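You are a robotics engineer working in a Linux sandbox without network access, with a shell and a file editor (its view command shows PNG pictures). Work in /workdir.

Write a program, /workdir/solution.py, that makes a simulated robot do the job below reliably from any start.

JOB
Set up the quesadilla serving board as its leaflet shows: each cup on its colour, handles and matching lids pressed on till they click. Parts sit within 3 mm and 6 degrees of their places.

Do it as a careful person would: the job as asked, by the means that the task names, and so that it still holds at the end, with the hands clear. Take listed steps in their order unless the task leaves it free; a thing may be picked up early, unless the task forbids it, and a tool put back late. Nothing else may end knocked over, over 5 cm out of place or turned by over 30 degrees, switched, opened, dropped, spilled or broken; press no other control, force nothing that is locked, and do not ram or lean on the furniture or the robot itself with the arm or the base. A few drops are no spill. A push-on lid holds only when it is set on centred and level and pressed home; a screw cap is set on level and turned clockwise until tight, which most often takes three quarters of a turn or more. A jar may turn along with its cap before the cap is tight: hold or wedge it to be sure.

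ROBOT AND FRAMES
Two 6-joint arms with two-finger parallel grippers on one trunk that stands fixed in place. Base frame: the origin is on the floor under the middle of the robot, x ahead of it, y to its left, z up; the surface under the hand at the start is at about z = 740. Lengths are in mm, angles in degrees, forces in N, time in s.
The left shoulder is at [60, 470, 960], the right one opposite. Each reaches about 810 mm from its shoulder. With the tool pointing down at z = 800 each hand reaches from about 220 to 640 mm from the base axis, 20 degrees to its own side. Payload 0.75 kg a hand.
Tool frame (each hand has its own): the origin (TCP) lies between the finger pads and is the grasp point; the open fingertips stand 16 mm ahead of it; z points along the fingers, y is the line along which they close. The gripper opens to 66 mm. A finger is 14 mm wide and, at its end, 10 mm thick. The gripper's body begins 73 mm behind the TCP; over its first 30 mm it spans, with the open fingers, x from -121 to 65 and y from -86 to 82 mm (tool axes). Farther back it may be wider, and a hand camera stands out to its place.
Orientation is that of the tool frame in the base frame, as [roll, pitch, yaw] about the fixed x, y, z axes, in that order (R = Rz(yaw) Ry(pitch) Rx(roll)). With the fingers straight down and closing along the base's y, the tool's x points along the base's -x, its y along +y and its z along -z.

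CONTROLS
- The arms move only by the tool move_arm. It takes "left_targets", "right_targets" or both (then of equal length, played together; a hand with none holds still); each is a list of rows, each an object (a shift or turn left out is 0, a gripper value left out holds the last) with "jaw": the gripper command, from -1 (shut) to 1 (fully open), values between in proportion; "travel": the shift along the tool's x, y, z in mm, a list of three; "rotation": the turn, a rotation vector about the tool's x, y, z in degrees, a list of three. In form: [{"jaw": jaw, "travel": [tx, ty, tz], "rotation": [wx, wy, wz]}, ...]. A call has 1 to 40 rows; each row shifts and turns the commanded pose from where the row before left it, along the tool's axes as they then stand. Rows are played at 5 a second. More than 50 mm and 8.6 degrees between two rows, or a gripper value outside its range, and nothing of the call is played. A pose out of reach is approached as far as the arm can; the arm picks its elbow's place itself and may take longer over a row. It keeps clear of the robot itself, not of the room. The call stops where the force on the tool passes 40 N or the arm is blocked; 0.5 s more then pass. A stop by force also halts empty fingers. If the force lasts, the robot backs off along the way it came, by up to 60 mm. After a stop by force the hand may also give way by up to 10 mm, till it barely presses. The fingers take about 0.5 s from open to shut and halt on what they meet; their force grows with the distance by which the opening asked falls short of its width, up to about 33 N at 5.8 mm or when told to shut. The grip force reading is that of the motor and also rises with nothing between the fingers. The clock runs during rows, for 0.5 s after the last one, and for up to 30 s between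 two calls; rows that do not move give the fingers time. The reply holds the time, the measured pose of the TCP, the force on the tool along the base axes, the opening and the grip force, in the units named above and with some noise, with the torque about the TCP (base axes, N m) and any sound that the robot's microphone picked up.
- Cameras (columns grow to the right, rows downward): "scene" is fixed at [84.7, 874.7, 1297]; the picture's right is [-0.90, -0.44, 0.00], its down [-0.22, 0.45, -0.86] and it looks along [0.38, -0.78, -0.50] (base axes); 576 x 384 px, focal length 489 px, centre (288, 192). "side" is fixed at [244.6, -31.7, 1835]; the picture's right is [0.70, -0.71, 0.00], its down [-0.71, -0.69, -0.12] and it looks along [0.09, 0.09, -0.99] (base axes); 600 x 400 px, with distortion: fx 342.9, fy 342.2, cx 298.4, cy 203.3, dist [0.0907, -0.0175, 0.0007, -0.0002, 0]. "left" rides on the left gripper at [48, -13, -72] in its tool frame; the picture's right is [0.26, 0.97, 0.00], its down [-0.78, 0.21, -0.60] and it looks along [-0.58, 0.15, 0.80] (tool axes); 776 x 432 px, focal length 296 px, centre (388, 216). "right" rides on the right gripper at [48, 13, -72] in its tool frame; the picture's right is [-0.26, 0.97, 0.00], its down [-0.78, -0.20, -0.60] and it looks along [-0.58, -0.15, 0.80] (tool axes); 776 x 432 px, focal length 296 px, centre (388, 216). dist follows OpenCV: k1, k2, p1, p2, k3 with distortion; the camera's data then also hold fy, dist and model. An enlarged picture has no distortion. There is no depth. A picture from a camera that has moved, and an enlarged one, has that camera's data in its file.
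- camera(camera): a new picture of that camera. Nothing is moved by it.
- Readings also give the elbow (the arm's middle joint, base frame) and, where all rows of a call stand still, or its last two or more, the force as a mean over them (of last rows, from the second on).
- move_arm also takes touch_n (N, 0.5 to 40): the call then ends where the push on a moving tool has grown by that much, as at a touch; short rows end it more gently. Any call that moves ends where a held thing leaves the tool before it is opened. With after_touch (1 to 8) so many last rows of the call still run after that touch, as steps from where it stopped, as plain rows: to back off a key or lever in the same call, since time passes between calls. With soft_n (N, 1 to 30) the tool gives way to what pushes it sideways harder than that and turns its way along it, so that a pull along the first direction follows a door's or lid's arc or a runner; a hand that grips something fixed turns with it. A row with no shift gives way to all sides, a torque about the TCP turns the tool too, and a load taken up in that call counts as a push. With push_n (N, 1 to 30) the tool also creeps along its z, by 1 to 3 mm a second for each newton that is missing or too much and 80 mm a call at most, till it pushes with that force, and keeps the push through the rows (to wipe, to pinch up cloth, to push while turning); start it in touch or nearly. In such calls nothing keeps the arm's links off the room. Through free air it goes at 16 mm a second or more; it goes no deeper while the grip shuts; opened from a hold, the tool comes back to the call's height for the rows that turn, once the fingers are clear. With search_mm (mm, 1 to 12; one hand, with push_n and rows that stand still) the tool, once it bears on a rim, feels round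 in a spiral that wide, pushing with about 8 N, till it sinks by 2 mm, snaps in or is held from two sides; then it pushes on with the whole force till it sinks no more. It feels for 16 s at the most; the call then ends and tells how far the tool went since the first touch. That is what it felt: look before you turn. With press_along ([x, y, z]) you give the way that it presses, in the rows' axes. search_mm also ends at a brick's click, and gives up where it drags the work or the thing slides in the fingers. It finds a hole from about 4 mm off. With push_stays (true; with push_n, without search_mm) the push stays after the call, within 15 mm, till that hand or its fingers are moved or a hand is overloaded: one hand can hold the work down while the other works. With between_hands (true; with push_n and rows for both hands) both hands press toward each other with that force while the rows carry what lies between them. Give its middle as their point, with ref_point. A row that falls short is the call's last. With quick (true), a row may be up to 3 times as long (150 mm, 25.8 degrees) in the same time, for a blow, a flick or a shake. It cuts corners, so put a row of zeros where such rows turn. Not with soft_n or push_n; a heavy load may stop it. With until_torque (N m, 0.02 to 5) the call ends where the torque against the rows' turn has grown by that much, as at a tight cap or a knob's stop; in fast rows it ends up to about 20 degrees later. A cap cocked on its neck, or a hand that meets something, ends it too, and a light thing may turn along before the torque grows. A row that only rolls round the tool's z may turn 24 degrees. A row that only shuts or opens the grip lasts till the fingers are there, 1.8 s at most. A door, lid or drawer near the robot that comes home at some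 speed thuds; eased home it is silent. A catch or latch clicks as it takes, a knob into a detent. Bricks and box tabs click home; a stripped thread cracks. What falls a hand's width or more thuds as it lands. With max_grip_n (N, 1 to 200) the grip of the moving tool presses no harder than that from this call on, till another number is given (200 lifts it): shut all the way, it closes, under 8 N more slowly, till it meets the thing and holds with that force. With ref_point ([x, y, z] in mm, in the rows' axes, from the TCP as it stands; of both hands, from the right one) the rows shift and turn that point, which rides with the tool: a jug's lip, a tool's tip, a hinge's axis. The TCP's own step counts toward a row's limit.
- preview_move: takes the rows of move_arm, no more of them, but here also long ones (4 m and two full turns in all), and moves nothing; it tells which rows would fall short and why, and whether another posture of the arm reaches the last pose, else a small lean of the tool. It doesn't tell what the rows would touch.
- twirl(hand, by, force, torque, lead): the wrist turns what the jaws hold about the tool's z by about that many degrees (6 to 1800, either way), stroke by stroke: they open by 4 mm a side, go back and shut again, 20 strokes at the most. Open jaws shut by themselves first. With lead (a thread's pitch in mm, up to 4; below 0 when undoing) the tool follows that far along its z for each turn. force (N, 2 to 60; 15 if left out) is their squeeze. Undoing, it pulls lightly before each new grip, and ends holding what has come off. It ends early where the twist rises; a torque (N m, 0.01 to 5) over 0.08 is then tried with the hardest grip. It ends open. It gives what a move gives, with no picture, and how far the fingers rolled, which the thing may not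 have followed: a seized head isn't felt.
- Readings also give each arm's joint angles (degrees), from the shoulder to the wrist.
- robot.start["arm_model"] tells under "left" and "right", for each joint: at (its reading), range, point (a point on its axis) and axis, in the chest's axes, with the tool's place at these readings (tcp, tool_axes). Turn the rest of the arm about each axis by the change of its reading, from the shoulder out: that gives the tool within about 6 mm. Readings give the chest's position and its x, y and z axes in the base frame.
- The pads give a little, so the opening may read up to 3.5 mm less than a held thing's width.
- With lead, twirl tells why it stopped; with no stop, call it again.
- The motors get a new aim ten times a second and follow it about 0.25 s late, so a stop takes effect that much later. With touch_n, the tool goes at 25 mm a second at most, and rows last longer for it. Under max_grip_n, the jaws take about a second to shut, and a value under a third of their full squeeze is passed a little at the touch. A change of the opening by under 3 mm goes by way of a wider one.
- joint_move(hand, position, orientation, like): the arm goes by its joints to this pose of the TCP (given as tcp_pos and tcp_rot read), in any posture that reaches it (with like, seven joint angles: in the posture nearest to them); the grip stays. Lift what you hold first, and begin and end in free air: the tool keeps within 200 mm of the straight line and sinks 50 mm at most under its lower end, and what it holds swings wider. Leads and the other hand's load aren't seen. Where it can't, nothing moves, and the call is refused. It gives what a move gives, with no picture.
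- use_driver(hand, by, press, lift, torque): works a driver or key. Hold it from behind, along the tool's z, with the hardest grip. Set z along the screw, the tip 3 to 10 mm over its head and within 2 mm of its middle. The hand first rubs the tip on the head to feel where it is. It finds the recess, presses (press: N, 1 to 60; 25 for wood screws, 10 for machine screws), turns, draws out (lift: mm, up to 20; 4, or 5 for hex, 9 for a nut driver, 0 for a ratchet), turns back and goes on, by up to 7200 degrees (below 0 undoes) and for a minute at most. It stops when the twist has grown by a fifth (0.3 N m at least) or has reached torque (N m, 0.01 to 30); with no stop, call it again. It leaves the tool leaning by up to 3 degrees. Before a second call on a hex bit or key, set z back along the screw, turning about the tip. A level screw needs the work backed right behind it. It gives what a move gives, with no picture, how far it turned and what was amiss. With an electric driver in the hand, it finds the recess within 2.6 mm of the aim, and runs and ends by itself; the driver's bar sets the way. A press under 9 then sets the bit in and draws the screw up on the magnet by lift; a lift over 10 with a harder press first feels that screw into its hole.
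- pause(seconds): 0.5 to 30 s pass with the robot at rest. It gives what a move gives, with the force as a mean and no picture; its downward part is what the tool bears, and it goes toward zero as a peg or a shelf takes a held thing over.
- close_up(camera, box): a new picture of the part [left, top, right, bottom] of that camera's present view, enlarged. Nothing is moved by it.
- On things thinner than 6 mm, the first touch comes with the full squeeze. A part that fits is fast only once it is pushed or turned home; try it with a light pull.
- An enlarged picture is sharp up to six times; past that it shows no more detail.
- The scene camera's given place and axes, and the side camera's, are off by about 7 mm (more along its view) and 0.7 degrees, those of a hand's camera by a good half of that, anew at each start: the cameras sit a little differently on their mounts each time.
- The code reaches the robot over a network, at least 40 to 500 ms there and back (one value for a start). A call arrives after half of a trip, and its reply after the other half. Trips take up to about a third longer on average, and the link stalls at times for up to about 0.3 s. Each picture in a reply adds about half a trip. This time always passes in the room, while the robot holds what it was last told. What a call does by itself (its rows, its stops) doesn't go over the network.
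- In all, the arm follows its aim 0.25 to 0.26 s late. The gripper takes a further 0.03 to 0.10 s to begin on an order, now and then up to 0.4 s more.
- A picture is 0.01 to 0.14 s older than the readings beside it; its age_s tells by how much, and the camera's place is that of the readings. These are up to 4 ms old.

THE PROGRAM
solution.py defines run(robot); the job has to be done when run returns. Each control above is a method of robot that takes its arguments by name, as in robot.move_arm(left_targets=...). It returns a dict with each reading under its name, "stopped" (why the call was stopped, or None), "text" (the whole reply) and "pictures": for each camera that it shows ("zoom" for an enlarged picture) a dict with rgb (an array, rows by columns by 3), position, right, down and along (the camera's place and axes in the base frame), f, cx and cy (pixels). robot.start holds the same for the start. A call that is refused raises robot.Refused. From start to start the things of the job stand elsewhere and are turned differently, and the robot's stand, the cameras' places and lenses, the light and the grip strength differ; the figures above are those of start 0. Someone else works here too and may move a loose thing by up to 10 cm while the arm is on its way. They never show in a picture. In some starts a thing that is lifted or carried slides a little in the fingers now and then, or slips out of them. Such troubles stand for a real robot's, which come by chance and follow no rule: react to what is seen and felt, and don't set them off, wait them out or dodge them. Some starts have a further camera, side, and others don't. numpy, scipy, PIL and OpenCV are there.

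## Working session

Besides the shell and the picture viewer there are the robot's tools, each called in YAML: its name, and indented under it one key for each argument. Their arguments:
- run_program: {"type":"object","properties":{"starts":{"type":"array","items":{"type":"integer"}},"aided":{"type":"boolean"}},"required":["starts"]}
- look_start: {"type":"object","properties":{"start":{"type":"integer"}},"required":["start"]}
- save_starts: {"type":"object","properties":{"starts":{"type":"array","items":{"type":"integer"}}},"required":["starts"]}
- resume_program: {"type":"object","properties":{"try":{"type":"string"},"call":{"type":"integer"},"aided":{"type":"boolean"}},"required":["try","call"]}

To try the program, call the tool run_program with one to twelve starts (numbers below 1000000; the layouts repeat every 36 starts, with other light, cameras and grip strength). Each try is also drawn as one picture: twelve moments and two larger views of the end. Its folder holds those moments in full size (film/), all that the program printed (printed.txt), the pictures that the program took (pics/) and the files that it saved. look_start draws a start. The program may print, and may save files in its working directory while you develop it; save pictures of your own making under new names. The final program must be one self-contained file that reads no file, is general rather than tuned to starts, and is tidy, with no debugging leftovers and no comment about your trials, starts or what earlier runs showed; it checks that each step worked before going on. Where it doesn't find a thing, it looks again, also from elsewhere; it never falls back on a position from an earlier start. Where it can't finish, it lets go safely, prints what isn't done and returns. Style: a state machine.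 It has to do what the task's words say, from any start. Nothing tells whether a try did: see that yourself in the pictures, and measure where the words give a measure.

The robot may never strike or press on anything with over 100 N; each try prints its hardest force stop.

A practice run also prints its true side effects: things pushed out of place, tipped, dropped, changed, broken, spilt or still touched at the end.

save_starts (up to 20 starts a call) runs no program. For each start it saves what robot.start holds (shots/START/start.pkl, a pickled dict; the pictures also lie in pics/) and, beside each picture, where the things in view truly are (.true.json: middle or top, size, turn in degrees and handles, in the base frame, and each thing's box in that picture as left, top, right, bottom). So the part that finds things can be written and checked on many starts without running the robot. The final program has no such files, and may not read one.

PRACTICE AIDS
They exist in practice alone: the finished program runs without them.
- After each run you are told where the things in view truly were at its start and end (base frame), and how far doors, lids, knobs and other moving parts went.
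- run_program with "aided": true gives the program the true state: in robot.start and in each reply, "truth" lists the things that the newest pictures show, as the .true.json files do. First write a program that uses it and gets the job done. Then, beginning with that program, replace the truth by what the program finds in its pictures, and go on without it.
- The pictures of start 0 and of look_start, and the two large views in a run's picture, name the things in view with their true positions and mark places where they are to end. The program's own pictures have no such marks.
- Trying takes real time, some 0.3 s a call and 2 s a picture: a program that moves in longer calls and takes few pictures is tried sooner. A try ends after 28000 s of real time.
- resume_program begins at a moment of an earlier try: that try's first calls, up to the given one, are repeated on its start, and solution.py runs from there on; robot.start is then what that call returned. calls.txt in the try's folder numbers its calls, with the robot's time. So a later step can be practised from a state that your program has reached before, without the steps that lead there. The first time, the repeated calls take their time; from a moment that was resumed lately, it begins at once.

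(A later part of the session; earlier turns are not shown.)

```bash
cd /workdir/dev; cat p5_plan.py
```

```text
# ---------------------------------------------------------------- planning grips

LEEWAYS = ((0.0, 0.0), (3.0, 0.0), (3.0, 2.5))


class Room:
    """The things as obstacles for the hand. The fingers may nudge a part aside by the give,
    and the joints may use up the slack of the margin that is kept from their limits."""

    def __init__(self, things, give, slack):
        self.give, self.slack = give, slack
        self.cloud = np.vstack([apply(thing.T, thing.kind.shape.skin) for thing in things])
        self.slabs = [(thing.kind.shape.solids[0], inv(thing.T)) for thing in things if thing.kind in (BOARD, RACK)]

    def gap(self, solids, points, corners, give=0.0):
        gaps = [solid.depth(points).min(initial=99.0) + give for solid in solids] + [corners[:, 2].min() - TABLE_Z]
        return min(gaps + [slab_.depth(apply(back, corners)).min() for slab_, back in self.slabs])

    def crowding(self, T, opening):
        """A cost for how near the fingers and the hand's body come to things."""
        points = apply(inv(T), self.cloud[np.linalg.norm(self.cloud - T[:3, 3], axis=1) < 190])
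        mirrored = np.c_[points[:, 0], np.abs(points[:, 1]) - opening / 2, points[:, 2]]
        finger = self.gap(FINGER, mirrored[np.abs(points[:, 0]) < 45], apply(T, fingers(round(opening)).corners), self.give)
        corners = apply(T, np.vstack([solid.corners for solid in HAND_BODY]))
        body = self.gap(HAND_BODY, points[points[:, 2] < -45], corners)
        if finger < 0.5 or body < 3:
            return np.inf
        at_leaflet = (corners[:, 0] - 0.3 * (corners[:, 2] - TABLE_Z)).max() - 700
        return (6 * ramp(finger, 6, 0) ** 2 + 6 * ramp(body, 16, 2) ** 2 + 8 * ramp(at_leaflet, 0, 50) ** 2
                + 3 * ramp(corners[:, 2].min(), 785, 755))


Grip = collections.namedtuple("Grip", "cost pose opening")
Carry = collections.namedtuple("Carry", "cost hand lean grip held")
NO_GRIP, NO_CARRY = Grip(np.inf, None, None), Carry(np.inf, None, None, None, None)
PADS = shift(*FINGERTIP - (0, 0, 7))
# How a part that lies on the table is gripped: at what point of its z, along which line (y, turned so), and its width there.
RESCUES = {"handle": (32, turn(0, 90), 12), "divider": (23, turn(0, 90), 46), "cup": (22, np.eye(4), 51),
           "lid": (7, np.eye(4), 54), "spoon": (18, turn(2, 90), 7), "quesadilla": (26, turn(0, 90), 50)}


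def grip_on(kind, lean, twist=0.0):
    """A way to grip a part, with the tool's pose in the part's frame. The tool leans about the line along
    which the jaws close. If it is also twisted about the upright, the closing jaws turn the part that much."""
    G = flat(0, 0, kind.grip_z, twist) @ turn(1, -lean) @ pose(DOWN) @ inv(PADS)
    return Grip(2.0 * bool(twist) + (twist / 18) ** 2, G, kind.width + kind.spare + 0.6 * abs(twist))


def grips_on(kind, lean, twists):
    """The ways to take a part. A quesadilla that stands between others leaves room for a narrow opening only."""
    grips = [grip_on(kind, lean, twist) for twist in twists]
    return grips + [Grip(1.0, grips[0].pose, letting_go(kind, None).opening)] * (kind is QUESADILLA)


def clamped(held, G):
    """A part's pose in the hand for a grip G. From the planned grip it can only slide in the plane of the pads."""
    return inv(nudge(held, offset(held, G) * (1, 0, 1, 0, 1, 0)))


def letting_go(kind, held):
    return Grip(0.0, held, kind.width + kind.spare * {"cup": 1.0, "spoon": 1.0, "quesadilla": 0.45}.get(kind.name, 0.6))


def looking(hand, kind, T, near):
    """Where the tool halts to look at what it is to grip at pose T. From far it sees both ends of a quesadilla."""
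    up, back, aside = (14, 18, 0) if near else (20, 50, 30 * (kind is QUESADILLA))
    return drawn_in(hand, shift(z=up) @ T @ shift(x=aside, z=-back))


def strain(hand, T, slack=0.0):
    """A cost for how near to its limits the arm comes at a pose and while lifting from it."""
    if not (can_reach(hand, T, slack) and can_reach(hand, shift(z=45) @ T, slack)
            and within_limits(inverse(hand, drawn_in(hand, shift(z=105) @ T)), 3.0 + slack)):
        return np.inf
    q = inverse(hand, T)
    return (3 * ramp(norm(wrist(hand, T)), 540, REACH) ** 2 + 2 * ramp(q[1], -19, -13) ** 2
            + (q[3] / 110) ** 4 + ramp(q[4], 40, 12) + (q[5] / 150) ** 4)


def stance(room, hand, kind, T, grips, leaving):
    """The cheapest of the grips on a part that is at a pose; the part's symmetry adds more of them.
    The jaws are to close nearly level, and the fingers to point down."""
    options = [Grip(cost, turn(2, yaw) @ G, opening) for cost, G, opening in grips for yaw in kind.turns]
    options = [Grip(cost + (P[2, 1] / 0.4) ** 2 + strain(hand, P, room.slack), G, opening)
               for cost, G, opening in options for P in [T @ G] if P[2, 2] < -0.45 and abs(P[2, 1]) < 0.8]
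    best = NO_GRIP
    for cost, G, opening in sorted(options, key=lambda option: option.cost):
        if cost >= best.cost:
            break
        cost += room.crowding(shift(z=-1.0 * leaving) @ T @ G, opening)
        if cost < best.cost and not leaving:
            cost += 0.5 * sum(room.crowding(looking(hand, kind, T @ G, near), WIDE_OPEN) for near in (True, False))
        if cost < best.cost:
            best = Grip(cost, G, opening)
    return best


def plan_carry(room, source, seat, twists=(0,), limit=np.inf):
    """The cheapest way for one hand to take a part from a pose to a seat. Ways that were tried before cost more."""
    best, kind = NO_CARRY, seat.kind
    for lean, hand in itertools.product(kind.leans, HANDS):
        cost = (lean / 25) ** 2 + sum(1.5 for way in seat.attempts[1:] if way.hand == hand and abs(way.lean - lean) < 12)
        held = grip_on(kind, lean).pose
        if cost < min(best.cost, limit):
            cost += stance(room, hand, kind, seat.T, [letting_go(kind, held)], True).cost
        if cost < min(best.cost, limit):
            grip = stance(room, hand, kind, source, grips_on(kind, lean, twists), False)
            if cost + grip.cost < min(best.cost, limit):
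                held = min((turn(2, yaw) @ held for yaw in kind.turns), key=lambda G: norm(offset(G, grip.pose)[3:]))
                best = Carry(cost + grip.cost, hand, lean, grip, held)
    return best


def plan_rescue(room, part):
    """The cheapest way to pick up a fallen part at all. It has no lean, since that grip can't set the part down."""
    height, across, width = RESCUES[part.kind.name]
    frames = [shift(z=height) @ across @ turn(1, lean) @ turn(2, flip) for lean in range(0, 360, 15) for flip in (0, 180)]
    grips = [Grip(3 - depth / 2 + 2 * (1 - (part.T @ F)[2, 2] ** 2), F @ shift(z=depth) @ shift(*-FINGERTIP),
                  min(width + 20, WIDE_OPEN)) for F in frames for depth in (6, 4, 1.5)]
    best = NO_CARRY
    for hand in HANDS:
        grip = stance(room, hand, part.kind, part.T, grips, False)
        if grip.cost < best.cost:
            best = Carry(grip.cost, hand, None, grip, grip.pose)
    return best


def plan_passing(giver, part):
    """Where a hand is to hold out a part, and a grip in which the other hand can take it and set it down."""
    kind, taker, place = part.kind, OTHER[giver.hand], shift(400, 0, 950)
    hand = Kind("hand", Shape(fingers(round(giver.opening)).solids + HAND_BODY))
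    room = Room([Thing(hand, place @ inv(part.local))], -4.0, 0.0)
    asides = ((0, 0),) if kind.round or kind is SPOON else ((22, -7 * (kind is QUESADILLA)), (-22, -7 * (kind is QUESADILLA)))
    opening = min(kind.width + 22, WIDE_OPEN)
    grips = [turn(2, yaw) @ shift(x=x, z=z) @ grip_on(kind, lean).pose
             for x, z in asides for lean in kind.leans if abs(lean) <= 40 for yaw in kind.turns]

    def closeness(G):
        bodies = norm(apply(G, (0, 0, -110)) - apply(inv(part.local), (0, 0, -110)))
        return room.crowding(place @ G, opening) + room.crowding(place @ G @ shift(z=-35), WIDE_OPEN) - bodies / 15

    def awkwardness(T, G):
        tools = {giver.hand: T @ inv(part.local), taker: T @ G}
        return sum(strain(hand, P) + 3 * ramp(P[2, 2], -0.6, 0.3) ** 2 + 3 * ramp(P[1, 2] * SIDE[hand], -0.5, 0.2) ** 2
                   for hand, P in tools.items())

    poses = [place @ pose(R) for R in Rotation.from_quat(np.random.default_rng(0).normal(size=(1200, 4))).as_matrix()]
    options = [(closeness(G), G) for G in grips]
    options = [(cost + awkwardness(T, G), T, G) for cost, G in sorted(options, key=lambda option: option[0])[:4] for T in poses]
    cost, T, G = min(options, key=lambda option: option[0])
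    return T, Grip(cost, G, opening)


def twists_of(world, part):
    """How far a part can be turned where it stands."""
    if part.carrier or part.fallen or part.kind.round:
        return (0,)
    return [0] + [twist for twist in (12, -12, 24, -24, 36, -36, 48, -48) if world.is_free(part, part.T @ turn(2, twist))]


def plan_move(world, parts, goal, stops, leeway):
    """Which of the parts to take, how, and where to: to the goal, or first to a stop from which it can be passed on."""
    best, cost, detour = (None, None, None), np.inf, 3 if goal.kind is SPOON else 5
    rooms = {part: Room(world.things(part), *leeway) for part in parts}
    for part in parts:
        carry = plan_carry(rooms[part], part.T, goal, twists_of(world, part), cost)
        if carry.cost < cost:
            best, cost = (part, carry, goal), carry.cost
    for part in (part for part in parts if part.carrier is not world.board or cost == np.inf):
        for stop in stops if cost > detour + 4 else ():
            onward = plan_carry(rooms[part], stop.T, goal, limit=cost - detour)
            if onward.hand:
                carry = plan_carry(rooms[part], part.T, stop, twists_of(world, part), cost - detour - onward.cost)
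                if carry.hand:
                    best, cost = (part, carry, stop), carry.cost + onward.cost + detour
    return best
```

```bash
cd /workdir/dev; cat p6_world.py; sed -n 1,330p p7_job.py
```

```text
# ---------------------------------------------------------------- what is known of the table

FOUND = 0.45
# How far each sort of part may be off after it has been put down: shifts and turns along its own axes.
PLAY = {"handle": (0.8, 0.8, 0.5, 0, 0, 1), "divider": (0.8, 0.8, 1.5, 0, 0, 1.5), "cup": (2.5, 2.5, 3, 7, 7, 0),
        "lid": (1.5, 1.5, 0.5, 0, 0, 0), "spoon": (0.5, 0.5, 0.5, 2, 2, 6), "quesadilla": (3, 3, 0.5, 1, 0, 2.5)}


def upright(T, z):
    return flat(T[0, 3], T[1, 3], z, yaw_of(T))


class World:
    """The board, the rack and the parts, as far as they have been found."""

    def __init__(self):
        self.board, self.rack = Thing(BOARD), Thing(RACK)
        self.parts = [Thing(kind, local, self.rack) for kind, local in RACK_SEATS]
        self.parts += [Thing(kind) for step in LEAFLET_STEPS for kind, _ in step if kind.colour]
        self.board_yaw, self.mistaken = 0.0, []
        self.plan = self.bare = None

    def things(self, *left_out):
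        return [thing for thing in [self.board, self.rack] + self.parts if thing.located and thing not in left_out]

    def missing(self):
        return [thing for thing in [self.board, self.rack] + self.parts if thing.local is None]

    def riders(self, thing):
        return [part for part in self.parts if part.carrier is thing]

    def shape(self, thing):
        """A thing's shape, together with all that stands in it."""
        own = thing.kind.whole if thing.fallen else thing.kind.shape
        return Group([(own, np.eye(4))] + [(part.kind.shape, part.local) for part in self.riders(thing)])

    def blockers(self, thing, T):
        return [(other.kind.shape, other.T) for other in self.things(thing, *self.riders(thing)) if apart(other.T, T) < 260]

    def fit(self, views, thing, T, sigma):
        """Fits a thing. A quesadilla's outline hardly shows against the table, so its filling counts as much."""
        blockers = self.blockers(thing, T)
        fit = track(views, self.shape(thing), T, sigma, blockers)
        yellow = stripe(views, fit.T, blockers) if thing.kind is QUESADILLA else []
        if len(yellow) > 5:
            fit.support = (fit.support + np.mean(yellow)) / 2
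        return fit

    def fit_standing(self, views, thing, T, shifted, turned):
        """Fits a thing that stands on the table, allowing for what the calibration leaves."""
        vague = thing.kind is QUESADILLA
        T = upright(T, BOARD_Z if thing is self.board else TABLE_Z + 2 * vague)
        own = np.diag([shifted * (1 + 0.8 * vague), shifted, 0.8 * vague, 0, 0, 0 if thing.kind.round else turned])
        spread = np.hstack([own, about(views[-1].tool, T, [0, 0, 1.0, 0.2, 0.2, 0])])
        return self.fit(views, thing, T, spread[:, spread.any(0)])

    def fit_fallen(self, views, part, T, shifted, turned):
        sigma = [shifted] * 3 + [turned, turned, 0 if part.kind.round else turned]
        spread = about(T @ shift(*part.kind.shape.middle), T, sigma)
        fit = self.fit(views, part, T, spread[:, spread.any(0)])
        fit.T = shift(z=max(0.0, TABLE_Z - apply(fit.T, part.kind.shape.corners)[:, 2].min())) @ fit.T
        return fit

    def candidates(self, views, plan, thing):
        if thing is self.board:
            outline = BOARD.shape.marks[BOARD.shape.marks[:, 12] == 0.5]
            yaws = self.board_yaw + np.arange(-45, 46, 3)
            return [(1.0, T) for view in views for _, T in sweep_board(view, plan, yaws, outline)]
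        wanted = sum(other.kind is thing.kind for other in [self.rack] + self.parts)
        return sweep_colour(views, plan, thing.kind, 4 * wanted + 5) if thing.kind.colour else []

    def doubts(self, kind, T):
        """How often a thing that was thought to be at about this pose was not seen there."""
        return sum(other is kind and apart(place, T) < 25 for other, place in self.mistaken)

    def spot(self, views, plan, thing):
        """The likeliest poses of a thing in the views, each with its merit, best first."""
        found = []
        for score, T in self.candidates(views, plan, thing):
            near = best_views(views, self.shape(thing), T, 2) if score > 0.15 and self.is_free(thing, T) else []
            fits = [self.fit_standing([view], thing, T, 5, 5) for view in near]
            fits = [fit for fit in fits if fit.seen > 15]
            if fits:
                agreed = len(fits) == 2 and apart(fits[0].T, fits[1].T) < 8
                merit = np.mean([fit.support * min(1.0, 0.4 + fit.share) for fit in fits])
                merit *= min(1.0, 0.5 + score) * (1.0 if agreed else 0.8)
                found.append((merit - 0.15 * bool(self.doubts(thing.kind, T)), fits[0].T))
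        return sorted(found, key=lambda item: -item[0])

    def reseat(self, views, part):
        """Looks for a part in the seats where it was last, or was about to be; tells whether it is in one."""
        for seat in part.haunts:
            if seat.located and self.is_free(part, seat.T, seat.carrier):
                fit = self.fit(views, part, seat.T, 1.5 * np.array(PLAY[part.kind.name]))
                if fit.seen > 20 and fit.support > FOUND + 0.05:
                    part.put(fit.T, seat.carrier)
                    return True
        return False

    def find(self, views, plan, enough):
        """Looks for all missing things in the views. Returns places that are worth a closer look."""
        hints, spotted = [], {}
        for thing in self.missing():
            if self.reseat(views, thing) or thing.dropped and self.find_fallen(views, plan, thing):
                continue
            if thing.kind not in spotted:
                spotted[thing.kind] = self.spot(views, plan, thing)
            free = [(merit, T) for merit, T in spotted[thing.kind] if self.is_free(thing, T)]
            if free and free[0][0] > enough * (0.7 if thing is self.board else 1):
                thing.put(free[0][1])
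            else:
                hints += [T[:3, 3] for merit, T in free[:2] if merit > 0.28]
        return hints

    def relief(self, plan, part):
        """The height of all else over each cell."""
        heights = np.full(plan.x.shape, TABLE_Z, np.float32)
        pieces = [apply(thing.T, solid.corners) for thing in self.things(part) for solid in thing.kind.shape.solids]
        for corners in sorted(pieces, key=lambda corners: corners[:, 2].max()):
            plan.cover(heights, corners, corners[:, 2].max())
        return cv2.erode(heights, np.ones((2, 2)))

    def spot_fallen(self, views, plan, part):
        """The likeliest poses of a part that may lie in any way and on anything, each with its merit, best first."""
        known = [(other.kind.shape, other.T) for other in self.things(self.board, self.rack, part)]
        colour = "dough" if part.kind in (QUESADILLA, DIVIDER, SPOON) else part.kind.colour
        images = [np.where(view.free, colours(view)[colour] * (0.7 + 0.3 * view.uncovered(known)), 0.2).astype(np.float32)
                  for view in views]
        relief, heights, fills = self.relief(plan, part), np.arange(TABLE_Z + 8, TABLE_Z + 100, 8), []
        for z in heights:
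            laid = [np.where(free, image, 0.3) for image, free in (plan.lay(*pair, z) for pair in zip(views, images))]
            fills.append(cv2.GaussianBlur(np.sort(laid, 0)[:3].mean(0) * (relief < z), (0, 0), 7 / plan.cell))
        found, rng = [], np.random.default_rng(0)
        for fill, T, z in plan.summits(fills, heights, 6, 25):
            if fill > 0.3:
                score, T = tumble(views, images, part.kind.shape, np.r_[T, z], functools.partial(plan.sample, relief), rng)
                fit = self.fit_fallen(views, part, T, 3, 6)
                if score > 0.3 and self.is_free(part, fit.T):
                    at_leaflet = ramp(fit.T[0, 3], 640, 680)
                    found.append(((score + 2 * fit.support) / 3 - 0.08 * (at_leaflet + bool(self.doubts(part.kind, fit.T))), fit.T))
        return sorted(found, key=lambda item: -item[0])

    def find_fallen(self, views, plan, part):
        """Looks for a part that was dropped; tells whether it is found. It counts as fallen unless it stands on the table."""
        part.fallen = True
        merit, T = (self.spot_fallen(views, plan, part) + [(0.0, None)])[0]
        part.fallen = merit > FOUND and (lean_of(T) > 8 or T[2, 3] > TABLE_Z + 6)
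        if merit > FOUND:
            part.put(T if part.fallen else upright(T, T[2, 3]))
        return merit > FOUND

    def survey(self, views):
        """Finds the things, and notes where nothing else is on the table. Returns places that are worth a closer look."""
        middle = self.board.T[1, 3]
        self.plan = Plan(220, 780, middle - 540, middle + 440, 3.0)
        hints = self.find(views, self.plan, 0.52)
        self.bare = np.uint8(cv2.GaussianBlur(mosaic(views, self.plan, "bare", TABLE_Z), (0, 0), 1.0) > 0.6)
        for thing in self.things():
            if thing.kind is not QUESADILLA:
                self.plan.cover(self.bare, thing.corners, 1, 25)
        return hints

    def clearings(self, kind):
        """Poses in which a part can stand on the table, clear of all else."""
        bare = self.bare.copy()
        bare[[0, -1]] = bare[:, [0, -1]] = 0
        for thing in self.things():
            self.plan.cover(bare, thing.corners, 0)
        room = cv2.distanceTransform(bare, cv2.DIST_L2, 5) * self.plan.cell
        outlying = np.hypot(self.plan.x - 400, 0.5 * self.plan.y) / 100
        score = np.where(room > kind.shape.corners[:, 0].max() + 14, np.minimum(room, 70) / 30 - outlying, -np.inf)
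        return [T @ turn(2, yaw) for merit, T in self.plan.peaks([score], [0], TABLE_Z, 12, 70) if merit > -np.inf
                for yaw in ((0,) if kind.round else (0, 45, 90, 135))]

    def is_free(self, thing, T, *left_out):
        """Whether a thing at this pose would keep clear of the known ones."""
        corners = thing.kind.shape.corners
        core = apply(T, np.vstack([scale * corners + (1 - scale) * corners.mean(0) for scale in (0.2, 0.6)]))
        return not any(solid.depth(apply(inv(other.T), core)).min() < 0
                       for other in self.things(thing, *self.riders(thing), *left_out) for solid in other.kind.shape.solids)


# ---------------------------------------------------------------- the job

State = enum.Enum("State", "CALIBRATE SURVEY CHOOSE SEARCH APPROACH GRASP PASS_ON SHOW ALIGN INSERT RELEASE SQUARE "
                           "WITHDRAW CHECK RECOVER SET_ASIDE INSPECT FINISH DONE")
TRIES, MISSES, SEARCHES, SETBACKS = 12, 3, 2, 80
CALIBRATION_SIGHTS = ((230, -50, 5), (220, 0, 35), (200, 100, 15), (210, 45, 28), (190, 10, 12))
SURVEY_SIGHTS = ((620, 70, 0), (640, 270, 0), (480, 290, 0), (330, 270, 0), (430, 250, 90))


class Job:
    """The state machine. Each state is a method that returns the next state."""

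    def __init__(self, robot):
        self.robot, self.world = robot, World()
        self.arms = {hand: Arm(robot, hand) for hand in HANDS}
        self.arm = self.arms["right"]
        self.seats = [Seat(kind, local, self.world.board, kind.depth, n)
                      for n, step in enumerate(LEAFLET_STEPS) for kind, local in step]
        self.pictures, self.hints, self.unchecked, self.loosened = [], [], [], set()
        self.goal = self.seat = self.origin = self.part = self.carry = self.aim = self.witness = self.lay = None
        self.calibrated = self.touched = False
        self.setbacks = self.inspections = self.shows = self.misses = 0
        self.failed = None

    def run(self):
        state = State.CALIBRATE
        while state is not State.DONE:
            try:
                state = self.step(state)
            except Exception as trouble:
                print(f"{state.name}: {trouble}")
                self.setbacks, self.failed = self.setbacks + 1, state
                state = State.DONE if state is State.FINISH else State.RECOVER if self.setbacks < SETBACKS else State.FINISH

    def step(self, state):
        return getattr(self, state.name.lower())()

    # ---- looking

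    def use(self, hand):
        """Makes room for one arm by parking the other."""
        if self.arm.hand != hand:
            try:
                self.arm.travel(parked(self.arm.hand))
            finally:
                self.switch()
        return self.arm

    def switch(self):
        """Goes on with the other arm, and leaves this one where it is."""
        other = self.arms[OTHER[self.arm.hand]]
        other.take({**self.arm.reply, "text": ""})
        other.lose_command()
        self.arm = other

    def peer(self, point, distance, yaw=0.0, lean=0.0):
        """A view of a point from the hand in use, if it can reach a place for that."""
        arm = self.arm
        T = peering(arm.hand, point, distance, yaw, lean)
        if T is None:
            return None
        arm.travel(T, None if arm.load else WIDE_OPEN)
        view = arm.look()
        view.blockers += [(arm.load.kind.shape, arm.load.T)] if arm.load else []
        return view

    def lose(self, thing):
        """Gives up what is known of a thing's place, and looks there first."""
        self.hints.insert(0, thing.T[:3, 3])
        if thing is self.world.board:
            self.world.board_yaw = yaw_of(thing.T)
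        seats = [Seat(thing.kind, thing.local, thing.carrier)]
        if thing is self.arm.load:
            seats = [self.origin, self.seat] + [seat for seat in self.seats if seat.kind is thing.kind and not seat.kind.clicks]
        thing.haunts = [seat for seat in seats if seat.carrier]
        thing.dropped, thing.fallen = thing is self.arm.load or thing.fallen, False
        thing.carrier = thing.local = None

    def refit(self, thing, views, shifted, turned):
        """Corrects the pose of a thing on the table by some views, or finds that it has gone."""
        fitting = self.world.fit_fallen if thing.fallen else self.world.fit_standing
        fit = fitting(views, thing, thing.T, shifted, turned)
        if fit.support < FOUND + 0.1:
            wide = fitting(views, thing, thing.T, shifted + 5, turned + 3)
            fit = wide if wide.support > max(fit.support + 0.12, FOUND + 0.05) else fit
        allowance = 0.06 if thing is self.world.board or thing.fallen else 0.13 * (thing.kind.name == "cup")
        if fit.support > FOUND - allowance - 0.03 * min(self.world.doubts(thing.kind, thing.T), 3):
            thing.put(fit.T)
        elif fit.seen > 30 or shifted > 2 and not self.arm.load:
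            self.world.mistaken.append((thing.kind, thing.T))
            self.lose(thing)
            raise Trouble(f"the {thing.kind.title} is not where it was")

    def fit_load(self, views, slide, pivot=0.0):
        """How the held part sits between the fingers, if it may have slid by about so much and pivoted.
        A spoon may also have spun on its stem, which doesn't matter till it stands."""
        part, pads = self.arm.load, views[0].tool @ PADS
        T = pads @ turn(1, pivot) @ inv(PADS) @ clamped(self.carry.held, inv(part.local))
        rock = 0.8 if part.kind.round else 0.5
        spread = about(pads, T, [slide, 0.4, slide, rock, 1.4 * slide, rock])
        spread[5] *= not part.kind.round
        if part.kind is not SPOON:
            return self.world.fit(views, part, T, spread)
        fit = self.world.fit(views, part, T, np.c_[spread, (0, 0, 0, 0, 0, 6)])
        fit.T = fit.T @ turn(2, -offset(T, fit.T)[5])
        return fit

    def refit_load(self, view):
        """Corrects the held part's pose. Only of a handle or a divider can one view tell how it has slid."""
        part = self.arm.load
        if part.kind is QUESADILLA:
            if likeness(self.witness, view, self.witness.tool @ part.local) < 0.95 - 0.12 * self.shows:
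                raise Trouble("the quesadilla seems to have moved in the fingers")
            return
        near, far = self.fit_load([view], 1.0), self.fit_load([view], 5.0)
        vague = part.kind not in (HANDLE, DIVIDER)
        fit = far if far.support > max(near.support + 0.1 + 0.15 * vague * self.shows, 0.5) else near
        if vague and moved(part.kind.shape, near.T, fit.T) > 2 or fit.support < 0.4 - 0.15 * self.shows:
            raise Trouble(f"the {part.kind.title} seems to have moved in the fingers")
        if fit.support > 0.35:
            part.put(fit.T, self.arm)

    # ---- finding the things

    def calibrate(self):
        """Finds the board and, by views of it from many sides, where each hand truly is."""
        self.pictures, sightings, board = [], [], None
        for hand in HANDS:
            arm, side = self.use(hand), SIDE[hand]
            first = (400, (40, 160, -80)[self.setbacks % 3], BOARD_Z) if board is None else board[:3, 3]
            for yaw in (45, -20, 90):
                if self.peer(first, 320, yaw * side, 14) and arm.calibration.fit_mount(arm.picture, round(arm.opening)):
                    break
            board = self.sight_board(arm.calibration.view(arm.picture, fingers(round(arm.opening))), board, sightings)
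            for x, y, yaw in SURVEY_SIGHTS:
                point = (x, board[1, 3] + y * side - 40 * (side < 0), TABLE_Z)
                if self.peer(point, 300, yaw * side - heading(hand, point), 8 * (x > 600)):
                    self.pictures.append((arm, arm.picture))
        self.world.board.put(board)
        self.calibrated = True
        return State.SURVEY

    def sight_board(self, view, board, sightings):
        """Adds the sightings of the arm in use, beginning with the given view; returns the board's pose."""
        arm, count, misses = self.arm, 0, 0
        for sight in (None,) + CALIBRATION_SIGHTS:
            view = self.peer(board[:3, 3], sight[0], sight[1] * SIDE[arm.hand], sight[2]) if sight else view
            if view:
                self.pictures.append((arm, arm.picture))
                fit = fit_board(view, board, 0.4) if count else spot_board(view, [] if board is None else [board])
                board = board if sightings else fit.T
                if fit.support < 0.6:
                    misses += 1
                else:
                    sightings.append(Sighting(arm.calibration, view, fit))
                    board, misfit = calibrate([each.calibration for each in self.arms.values()], sightings, board)
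                    count += 1
            if misses > 1 or count and misfit.max() > 3:
                raise Trouble("the views of the board do not agree")
        if count < 3:
            raise Trouble(f"the {arm.hand} hand sees too little of the board")
        return board

    def survey(self):
        """Finds the parts in the pictures taken so far."""
        views = [arm.calibration.view(picture, fingers(round(WIDE_OPEN))) for arm, picture in self.pictures]
        self.hints = self.world.survey(views)
        return State.CHOOSE

    def search(self):
        """Looks for the missing things at the next likely place."""
        x, y = self.hints.pop(0)[:2]
        if not self.arm.load and y * SIDE[self.arm.hand] < (-110 if x < 520 else -30):
            self.use("left" if y > 0 else "right")
        sights = ((330, -50, 10), (330, 50, 10))
        if any(thing.dropped for thing in self.world.missing()):
            sights = ((310, -80, 28), (310, -20, 0), (290, 0, 32), (310, 80, 28))
        views = [self.peer((x, y, TABLE_Z), *sight) for sight in sights]
        views = [view for view in views if view]
        if views:
            self.world.find(views, Plan(max(x - 260, 200), min(x + 260, 780), y - 260, y + 260, 3.0), 0.46)
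        return State.CHOOSE

    def comb(self, seats):
        """Plans a search of the whole table for what some seats lack, unless that has been done often enough."""
        for seat in seats:
            seat.searches += 1
        if seats[0].searches <= SEARCHES:
            places = [np.array([x, y]) for x in (370, 600) for y in range(-540, 541, 180)]
            self.world.mistaken = []
            for part in self.world.parts:
                part.dropped |= seats[0].searches == SEARCHES and part.local is None
            self.hints = sorted(places, key=lambda place: (place[1] * SIDE[self.arm.hand] < 0, abs(place[1])))
        return State.CHOOSE

    # ---- deciding

    def choose(self):
        """Decides which part goes where next, and by which hand."""
        world = self.world
        if not world.missing():
            self.hints = []
        if self.hints:
            return State.SEARCH
        if self.arm.load:
            return self.go_on_with_load()
        self.note_pops()
        if self.unchecked and world.board.located:
            return State.CHECK
        due = [seat for seat in self.seats if not seat.part and self.is_open(seat)]
        if not due:
            return State.INSPECT
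        due = [seat for seat in due if seat.step == due[0].step]
        seated = [seat.part for seat in self.seats]
        loose = [part for part in world.things(*seated) if any(part.kind is seat.kind for seat in due)]
        ready = [seat for seat in due if any(part.kind is seat.kind for part in loose)]
        if not ready or not world.board.located:
            return self.comb(due)
        for goal in sorted(ready, key=lambda seat: self.urgency(seat, loose), reverse=True):
            self.goal = goal
            if self.plan([part for part in loose if part.kind is goal.kind]):
                return State.APPROACH
        for seat in ready:
            seat.tries += 3
        for part in loose:
            self.lose(part)
        raise Trouble(f"no way found to bring a {goal.kind.title} to its place")

    def urgency(self, seat, loose):
        """A seat comes first if a part sits badly in it, then if its part has fallen, then the farther it is."""
        gaps = [apart(seat.T, part.T) for part in loose]
        return seat.tries > 0 and min(gaps) < 12, any(part.fallen and part.kind is seat.kind for part in loose), sum(gaps)

    def plan(self, loose):
        """Plans how to bring one of the loose parts to the goal; tells whether there is a way."""
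        world, goal = self.world, self.goal
        loose = [part for part in loose if apart(part.T, goal.T) < 12] or loose
        groups = [[part] for part in loose if part.fallen] + [[part for part in loose if not part.fallen]]
        for parts, leeway in itertools.product(filter(None, groups), LEEWAYS):
            self.part, self.carry, self.seat = plan_move(world, parts, goal, self.stops(goal), leeway)
            if not self.part and parts[0].fallen:
                self.carry = plan_rescue(Room(world.things(parts[0]), *leeway), parts[0])
                self.part, self.seat = self.carry.hand and parts[0], goal
            if self.part:
                return True
        return False

    def note_pops(self):
        """A pop means that a pressed part near the hand may have come loose: it is to be pressed again."""
        for place in [place for sound, place in self.arm.sounds if sound == "pop"]:
            for seat in self.seats:
                if seat.kind.clicks and seat.part and seat.part.located and apart(seat.T, place) < 100:
                    self.loosened.add(seat.part)
                    seat.part, seat.tries = None, seat.tries + 1
        self.arm.sounds = []

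    def cup_under(self, seat):
        return next(other for other in self.seats if other.kind is CUPS[seat.kind.colour]).part

    def is_open(self, seat):
        """Whether a seat can be filled and has not been given up."""
        return seat.tries < TRIES and seat.searches <= SEARCHES and (seat.kind.name != "lid" or self.cup_under(seat))

    def stops(self, goal):
        """Free places where a part can be put down on its way to the goal."""
        kind, board, rack = goal.kind, self.world.board, self.world.rack
        stops = [Seat(kind, local, rack, RACK.height - local[2, 3]) for other, local in RACK_SEATS if other is kind]
        if kind in (DIVIDER, SPOON, QUESADILLA):
            stops += [seat for seat in self.seats if seat.kind is kind and seat is not goal]
        if kind.colour:
            stops += [Seat(kind, flat(u, v, 0, yaw), board) for u, v in ((-85, -72), (-85, 72), (-40, -72), (-40, 72))
                      for yaw in ((0,) if kind is not HANDLE else (0, 30, -30))]
            stops += [Seat(kind, T, None) for T in self.world.clearings(kind)]
        return [stop for stop in stops if stop.located and self.world.is_free(Thing(kind), stop.T, stop.carrier)]

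    def delivery(self, seat):
        """The grip with which the held part can be brought to a seat."""
        part = self.arm.load
        grip = letting_go(part.kind, inv(part.local))
        for give, slack in LEEWAYS if seat.located else ():
            best = stance(Room(self.world.things(part), give, 2.5 + slack / 3), self.arm.hand, part.kind, seat.T, [grip], True)
            if best is not NO_GRIP:
                return best
        return NO_GRIP

    def go_on_with_load(self):
        """Goes on with the held part. If its place can't be reached, or is missed again and again with this grip,
        it is put down at a stop, or put back."""
        goal, found = self.goal, self.world.board.located
        if not found and goal.searches <= SEARCHES:
            return self.comb([goal])
        if self.carry.lean is None:
            return State.PASS_ON if goal.tries < TRIES else State.SET_ASIDE
        others = [seat for seat in self.stops(goal) + [self.origin] if seat.located and moved(seat.kind.shape, seat.T, self.seat.T) > 1]
        seats = [self.seat] + others if self.misses < MISSES else others + [self.seat]
        for seat in seats if found and goal.tries < TRIES else [self.origin]:
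            grip = self.delivery(seat)
            if grip is not NO_GRIP and goal.tries < 2 * TRIES:
                if seat is not self.seat:
                    goal.tries, self.misses = goal.tries + 1, 0
                self.seat, self.aim = seat, grip.pose @ self.arm.load.local
                return State.SHOW if seat.kind is QUESADILLA and not self.shows else State.ALIGN
        return State.SET_ASIDE

    # ---- taking a part

    def approach(self):
        """Goes over the part, and makes sure of its pose from far and from near."""
        part, arm, grip = self.part, self.use(self.carry.hand), self.carry.grip.pose
        planned, views = part.T, []
        arm.travel(looking(arm.hand, part.kind, part.T @ grip, False), WIDE_OPEN)
        for near in (False, True):
            if near:
                arm.move(looking(arm.hand, part.kind, part.T @ grip, True), 14, rest=2)
            views = (views if part.kind is QUESADILLA or part.fallen else []) + [arm.look()]
            self.refit(part.carrier or part, views, *((1.5, 1.2) if near else (5, 4)))
            if part.carrier is self.world.board:
                fit = self.world.fit(views, part, part.T, [2, 2, 0, 0, 0, 0 if part.kind.round else 2])
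                part.put(fit.T, part.carrier)
            if apart(part.T, planned) > 12:
                return State.CHOOSE
        return State.GRASP

    def grasp(self):
        arm, part, grip = self.arm, self.part, self.carry.grip
        kind, T = part.kind, part.T @ grip.pose
        self.seat.attempts += [self.carry] * (self.carry.lean is not None)
        up = UP - T[2, 1] * T[:3, 1]
```

```bash
cd /workdir/dev; sed -n 330,664p p7_job.py
```

```text
        up = UP - T[2, 1] * T[:3, 1]
        arm.move(shift(*12 * up) @ T @ shift(z=-8), 4, jaws=grip.opening, rest=2)
        if grip.opening < kind.width + 8:
            arm.settle(shift(*10 * up) @ T @ shift(z=-7), 0.8)
        arm.move(shift(*5 * up) @ T, 4)
        if (arm.tool - T)[2, 3] < 9.5:
            arm.settle(T, 1.8)
        if (arm.tool - T)[2, 3] < -3:
            arm.move(T, 2, learn=False)
        if norm((arm.tool - T)[:3, 3]) > 5:
            raise Trouble(f"the hand does not get to the {kind.title}")
        if not arm.clasp(RESCUES[kind.name][2] if self.carry.lean is None else kind.width, kind.squeeze):
            self.lose(part)
            raise Trouble(f"the fingers missed the {kind.title}")
        slid, fallen = offset(grip.pose, inv(part.T) @ arm.tool), part.fallen
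        sunk = part.carrier.kind.height - part.local[2, 3] if part.carrier else 0.0
        self.origin, self.lay = Seat(kind, None if fallen else part.local, part.carrier, sunk * (sunk > 3)), part.T
        self.shows, self.misses, part.fallen, part.dropped = 0, 0, False, False
        arm.load, part.carrier, part.local = part, arm, clamped(self.carry.held, nudge(self.carry.held, slid))
        if part in self.loosened and apart(part.T, self.goal.T) < 5:
            arm.move(shift(z=5) @ arm.tool, 2.5, learn=False)
            if arm.press(20) or not arm.sounds:
                self.seat, self.aim = self.goal, inv(self.goal.T) @ self.origin.T
                return State.RELEASE
        arm.lift(45)
        if not arm.holds():
            raise Trouble(f"the {kind.title} has left the fingers")
        return State.SHOW if fallen and self.carry.lean is not None else State.CHOOSE

    def pass_on(self):
        """Hands a part that was picked up as it lay to the other hand, in a grip that can set it down."""
        giver, part = self.arm, self.arm.load
        place, grip = plan_passing(giver, part)
        if grip.cost == np.inf:
            raise Trouble(f"no way found to pass the {part.kind.title} to the other hand")
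        giver.travel(place @ inv(part.local))
        fit = self.fit_load([giver.look()], 2.5)
        if fit.support > FOUND:
            part.put(fit.T, giver)
        self.switch()
        taker = self.arm
        try:
            self.take_over(giver, part, grip)
            self.switch()
        finally:
            self.arm.set_jaws(min(self.arm.opening + 20, WIDE_OPEN))
            self.arm.move(self.arm.tool @ shift(z=-70), 8, learn=False)
            self.use((taker if taker.load else giver).hand)
        return State.SHOW

    def take_over(self, giver, part, grip):
        """Grips a part that the other hand holds out, going by the sight of it and of that hand's fingers."""
        arm, T = self.arm, part.T
        both = Group([(part.kind.whole, np.eye(4)), (fingers(round(giver.opening), True), inv(part.local))])
        arm.travel(T @ grip.pose @ shift(z=-110), WIDE_OPEN)
        for back, sigma in ((75, 5.0), (40, 2.0)):
            arm.move(T @ grip.pose @ shift(z=-back), 10, rest=2)
            fit = track([arm.look()], both, T, about(T @ grip.pose @ PADS, T, [sigma] * 3 + [0.6 * sigma] * 3))
            if fit.support < 0.35:
                raise Trouble(f"the {arm.hand} hand does not see the {part.kind.title} that is held out to it")
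            T = fit.T
        arm.move(T @ grip.pose @ shift(z=-20), 5, jaws=grip.opening, rest=2)
        for back in (8, 0, 0):
            arm.move(T @ grip.pose @ shift(z=-back), 4)
        if not arm.clasp(part.kind.width, part.kind.squeeze):
            raise Trouble(f"the fingers missed the {part.kind.title}")
        self.carry = Carry(grip.cost, arm.hand, 0, grip, grip.pose)
        giver.load, arm.load, part.carrier, part.local = None, part, arm, clamped(grip.pose, inv(T) @ arm.tool)

    def show(self):
        """Has the other hand look at the held part from the side and against the wall, to tell how it sits in the fingers."""
        arm, part = self.arm, self.arm.load
        side, hand_shape = SIDE[arm.hand], fingers(round(arm.opening), True)
        place = shift(420, 90 * side, CLEAR_Z + 35)
        poses = [place @ turn(2, yaw) @ inv(part.local) for yaw in range(0, 360, 10)]
        arm.travel(min(poses, key=lambda T: strain(arm.hand, T) - 20 * abs(T[1, 1])))
        own, point = arm.look(), apply(part.T, (0, 0, part.kind.height / 2))
        self.shows, self.witness = self.shows + 1, own
        self.switch()
        try:
            view = self.peer(point, 280, 90 * side - heading(self.arm.hand, point), 90)
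            arm.take({**self.arm.reply, "text": ""})
            tool = arm.tool
        finally:
            self.use(arm.hand)
        if view:
            fit = track([view], hand_shape, tool, [2.5, 1, 2.5, 0.3, 0.5, 0.3])
            view.frame = own.tool @ inv(fit.T if fit.support > FOUND else tool) @ view.frame
            view.blockers.append((fingers(round(arm.opening)), own.tool))
            fits = {pivot: self.fit_load([own, view], 4.0, pivot) for pivot in (0, -15, 15, -30, 30)}
            fit = fits[max(fits, key=lambda pivot: fits[pivot].support - 0.002 * abs(pivot))]
            if fit.support > 0.35:
                part.local = inv(own.tool) @ fit.T
        return State.CHOOSE

    # ---- placing it

    def target(self):
        """The pose that the part is to have."""
        T = self.seat.T @ self.aim
        if self.seat is self.goal and self.seat.kind.name == "lid":
            T[:2, 3] = self.cup_under(self.seat).T[:2, 3]
        return T

    def above(self, height):
        """The tool's pose that holds the part so high over its place."""
        return shift(z=height) @ self.target() @ inv(self.arm.load.local)

    def height(self):
        return self.arm.load.T[2, 3] - self.target()[2, 3]

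    def sight(self, shifted, turned):
        """Measures the held part and its place in one picture."""
        arm, world = self.arm, self.world
        if not arm.holds():
            raise Trouble(f"the {arm.load.kind.title} has left the fingers")
        view = arm.look()
        self.refit_load(view)
        if self.seat.carrier:
            self.refit(self.seat.carrier, [view], shifted, turned)
        if self.seat is self.goal and self.seat.kind.name == "lid":
            cup = self.cup_under(self.seat)
            fit = world.fit([view], cup, cup.T, [0.7, 0.7, 0, 0, 0, 0])
            if fit.support > FOUND and fit.seen > 15:
                cup.put(fit.T, world.board)

    def align(self):
        """Carries the part over its place and brings it in line with it."""
        arm, depth = self.arm, self.seat.depth
        top = max(thing.corners[:, 2].max() for thing in self.world.things(arm.load))
        arm.travel(self.above(max(top + 8 - self.target()[2, 3], depth + 26)))
        self.sight(3, 2)
        arm.move(self.above(depth + 11), 8)
        self.sight(1, 0.6)
        if self.height() > depth + 22:
            raise Trouble(f"something holds up the {arm.load.kind.title}")
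        arm.move(self.above(depth + 6), 3)
        return State.INSERT

    def insert(self):
        """Lowers the part into its place and, if it is of that sort, presses it home."""
        kind = self.seat.kind
        if self.seat is self.goal and kind.clicks:
            self.press_on()
        elif self.seat.depth and kind is not QUESADILLA:
            self.push_in()
        else:
            self.set_down()
        T = self.arm.load.T
        if not self.arm.clicked() and not (-9 < self.height() < 4 and apart(T, self.target()) < 6 and lean_of(T) < 9):
            raise Trouble(f"the {kind.title} does not go down into its place")
        return State.RELEASE

    def enter(self):
        """Lowers the part till it is just in its seat, or rests lightly on the rim."""
        self.arm.settle(self.above(self.seat.depth + 3), 1.0)
        if not self.arm.clicked():
            self.arm.move(self.above(self.seat.depth - 3.5), 1.5, learn=False)

    def feel(self, force):
        return self.arm.press(force, search_mm=3 + min(self.goal.tries, 4) / 2)

    def push_in(self):
        self.enter()
        self.arm.press(3)
        if self.height() > 4:
            self.feel(7)
            self.sight(1, 0.6)
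        if self.seat.kind is SPOON and self.height() < 4:
            aside = (self.target() - self.arm.load.T) @ (0, 0, SPOON.grip_z, 1)
            self.arm.settle(shift(*aside[:2]) @ self.arm.tool, 1.3)

    def press_on(self):
        arm = self.arm
        self.enter()
        clicked = arm.clicked() or self.feel(14)
        if not clicked and self.height() < 3 and apart(arm.load.T, self.target()) < 3:
            clicked = arm.press(22)
        if not clicked:
            raise Trouble(f"the {self.seat.kind.title} did not click")

    def set_down(self):
        arm, depth = self.arm, self.seat.depth
        if depth:
            arm.settle(self.above(depth + 3), 1.3)
        arm.move(self.above(4), 3)
        if depth:
            self.sight(0.7, 0.4)
        arm.settle(self.above(1), 0.9)
        if self.height() > 3.5 and apart(arm.load.T, self.target()) < 3:
            arm.press(3)
        if self.height() > 3.5 and apart(arm.load.T, self.target()) < 3:
            self.feel(6)

    def release(self):
        arm, part, seat = self.arm, self.arm.load, self.seat
        if part in self.loosened:
            self.loosened.remove(part)
            arm.sounds = []
        arm.set_jaws(letting_go(part.kind, None).opening)
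        part.put(self.target(), seat.carrier)
        self.touched = True
        arm.load, self.unchecked = None, [(part, seat)] if seat.carrier is self.world.board else []
        if seat is self.goal and part.kind.clicks:
            seat.part = part
        return State.SQUARE if part.kind is SPOON and seat is self.goal else State.WITHDRAW

    def square(self):
        """Pinches a standing spoon's dish for a moment, which turns it the right way."""
        arm, T = self.arm, self.target() @ shift(z=DISH_Z - SPOON.grip_z) @ self.carry.held
        arm.lift(DISH_Z - SPOON.grip_z + 8)
        arm.settle(T, 1.3)
        arm.set_jaws(0, max_grip_n=10)
        arm.set_jaws(letting_go(SPOON, None).opening)
        return State.WITHDRAW

    def withdraw(self):
        arm, T = self.arm, self.arm.tool
        arm.lift(32)
        arm.move(looking(arm.hand, self.seat.kind, T, False), 15, jaws=WIDE_OPEN, rest=2, learn=False)
        return State.CHOOSE

    # ---- checking

    def check(self):
        """Looks whether parts of one sort have stayed where they were put."""
        kind = self.unchecked[0][0].kind
        checked = [(part, seat) for part, seat in self.unchecked if part.kind is kind]
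        views = self.views_of([part for part, _ in checked])
        self.unchecked = [pair for pair in self.unchecked if pair not in checked]
        for part, seat in checked:
            seen = self.measure(views, part)
            if kind.clicks and seat.part:
                continue
            if seat.step is not None and (seat is self.goal or seat.part):
                seat.part = part if seen and self.is_in_place(part, seat) else None
                seat.tries += not seat.part
            if not seen:
                print(f"A {kind.title} has not stayed where it was put.")
                self.lose(part)
        return State.CHOOSE

    def views_of(self, parts):
        """Views of parts on the board, each brought in line with the board."""
        board, kind, views = self.world.board, parts[0].kind, []
        point = np.mean([apply(part.T, (0, 0, kind.height / 2)) for part in parts], 0)
        near = len(parts) == 1 and norm(self.arm.tool[:3, 3] - point) < 140
        if not near and point[1] * SIDE[self.arm.hand] < -120:
            self.use("left" if point[1] > 0 else "right")
        across = (yaw_of(board.T) - heading(self.arm.hand, point) + 90) % 180 - 90
        closely = {SPOON: [None, (170, across)], QUESADILLA: [(170, across), (210, 0)]}.get(kind, [None])
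        for sight in closely if near else [(220, across), (270, 0)]:
            view = self.peer(point, *sight) if sight else self.arm.look()
            if view:
                self.refit(board, [view], 2, 1)
                views.append((view, inv(board.T) @ view.frame))
        for view, frame in views:
            view.frame = board.T @ frame
        return [view for view, _ in views]

    def measure(self, views, part):
        """Corrects the pose of a part on the board; tells whether it is there, as far as the views show."""
        fit, wide = (self.world.fit(views, part, part.T, scale * np.array(PLAY[part.kind.name])) for scale in (1, 3))
        fit = wide if wide.support > fit.support + 0.12 else fit
        if fit.seen < 10:
            return True
        if fit.support > FOUND:
            part.put(fit.T, self.world.board)
        return fit.support > 0.35

    def is_in_place(self, part, seat):
        """Whether a part is within its bounds; one with much play has to be well within them at first."""
        kind = part.kind
        bound = 2.9 if kind is not QUESADILLA or seat.tries > 3 else 2.5 if seat.part else 2.2
        points = [(0, 0, 0), (0, 0, kind.height / 2)]
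        away = np.linalg.norm(apply(part.local, points) - apply(seat.local, points), axis=1).max()
        turned = min(norm(offset(seat.local @ turn(2, yaw), part.local)[3:]) for yaw in (0, 180))
        return away < bound + kind.round and (lean_of(part.local) if kind.round else turned) < 2 * bound

    def recover(self):
        """After a setback: gets the hand clear, and notes a part that it has lost."""
        arm, part = self.arm, self.arm.load
        if self.goal:
            self.goal.tries += 1
        arm.play([{}] * 2)
        if part and part.kind.clicks and arm.clicked():
            return State.RELEASE
        if part and not arm.holds():
            self.lose(part)
            arm.load = None
        if not arm.load and arm.opening < WIDE_OPEN - 8:
            arm.set_jaws(arm.opening + 8)
        arm.anchored = False
        if arm.tool[2, 3] < CLEAR_Z + 20:
            arm.lift(40)
        if arm.load and self.failed in (State.ALIGN, State.INSERT):
            self.misses += 1
            return State.SHOW
        return State.CHOOSE if self.calibrated else State.CALIBRATE

    def set_aside(self):
        """Puts the held part on a free spot of the table: upright, or else as it lay."""
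        arm, part = self.arm, self.arm.load
        room, rest = Room(self.world.things(part), *LEEWAYS[-1]), pose(self.lay[:3, :3] if self.carry.lean is None else None)
        rest = shift(z=-apply(rest, part.kind.shape.corners)[:, 2].min()) @ rest @ inv(part.local)
        poses = [spot @ turn(2, yaw) @ rest for spot in self.world.clearings(part.kind) for yaw in part.kind.turns]
        arm.travel(shift(z=12) @ min(poses, key=lambda T: strain(arm.hand, T) + room.crowding(T, WIDE_OPEN)))
        arm.press(3)
        arm.set_jaws(arm.opening + 12)
        self.lose(part)
        arm.load = None
        arm.lift(60)
        return State.CHOOSE

    def inspect(self):
        """Has the parts that stand loosely looked at once more, since placing one may have moved another."""
        self.inspections += 1
        if self.touched and self.inspections < 5:
            self.unchecked = [(seat.part, seat) for seat in self.seats if seat.part and seat.kind in (SPOON, QUESADILLA)]
        self.touched = False
        return State.CHOOSE if self.unchecked and self.world.board.located else State.FINISH

    def finish(self):
        """Puts down what is still held, takes the hands away and tells what isn't done."""
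        for seat in self.seats:
            if not seat.part:
                print(f"Not done: a {seat.kind.title} is not in its place.")
        if self.arm.load:
            self.set_aside()
        self.arm.travel(parked(self.arm.hand))
        return State.DONE


def run(robot):
    Job(robot).run()
```

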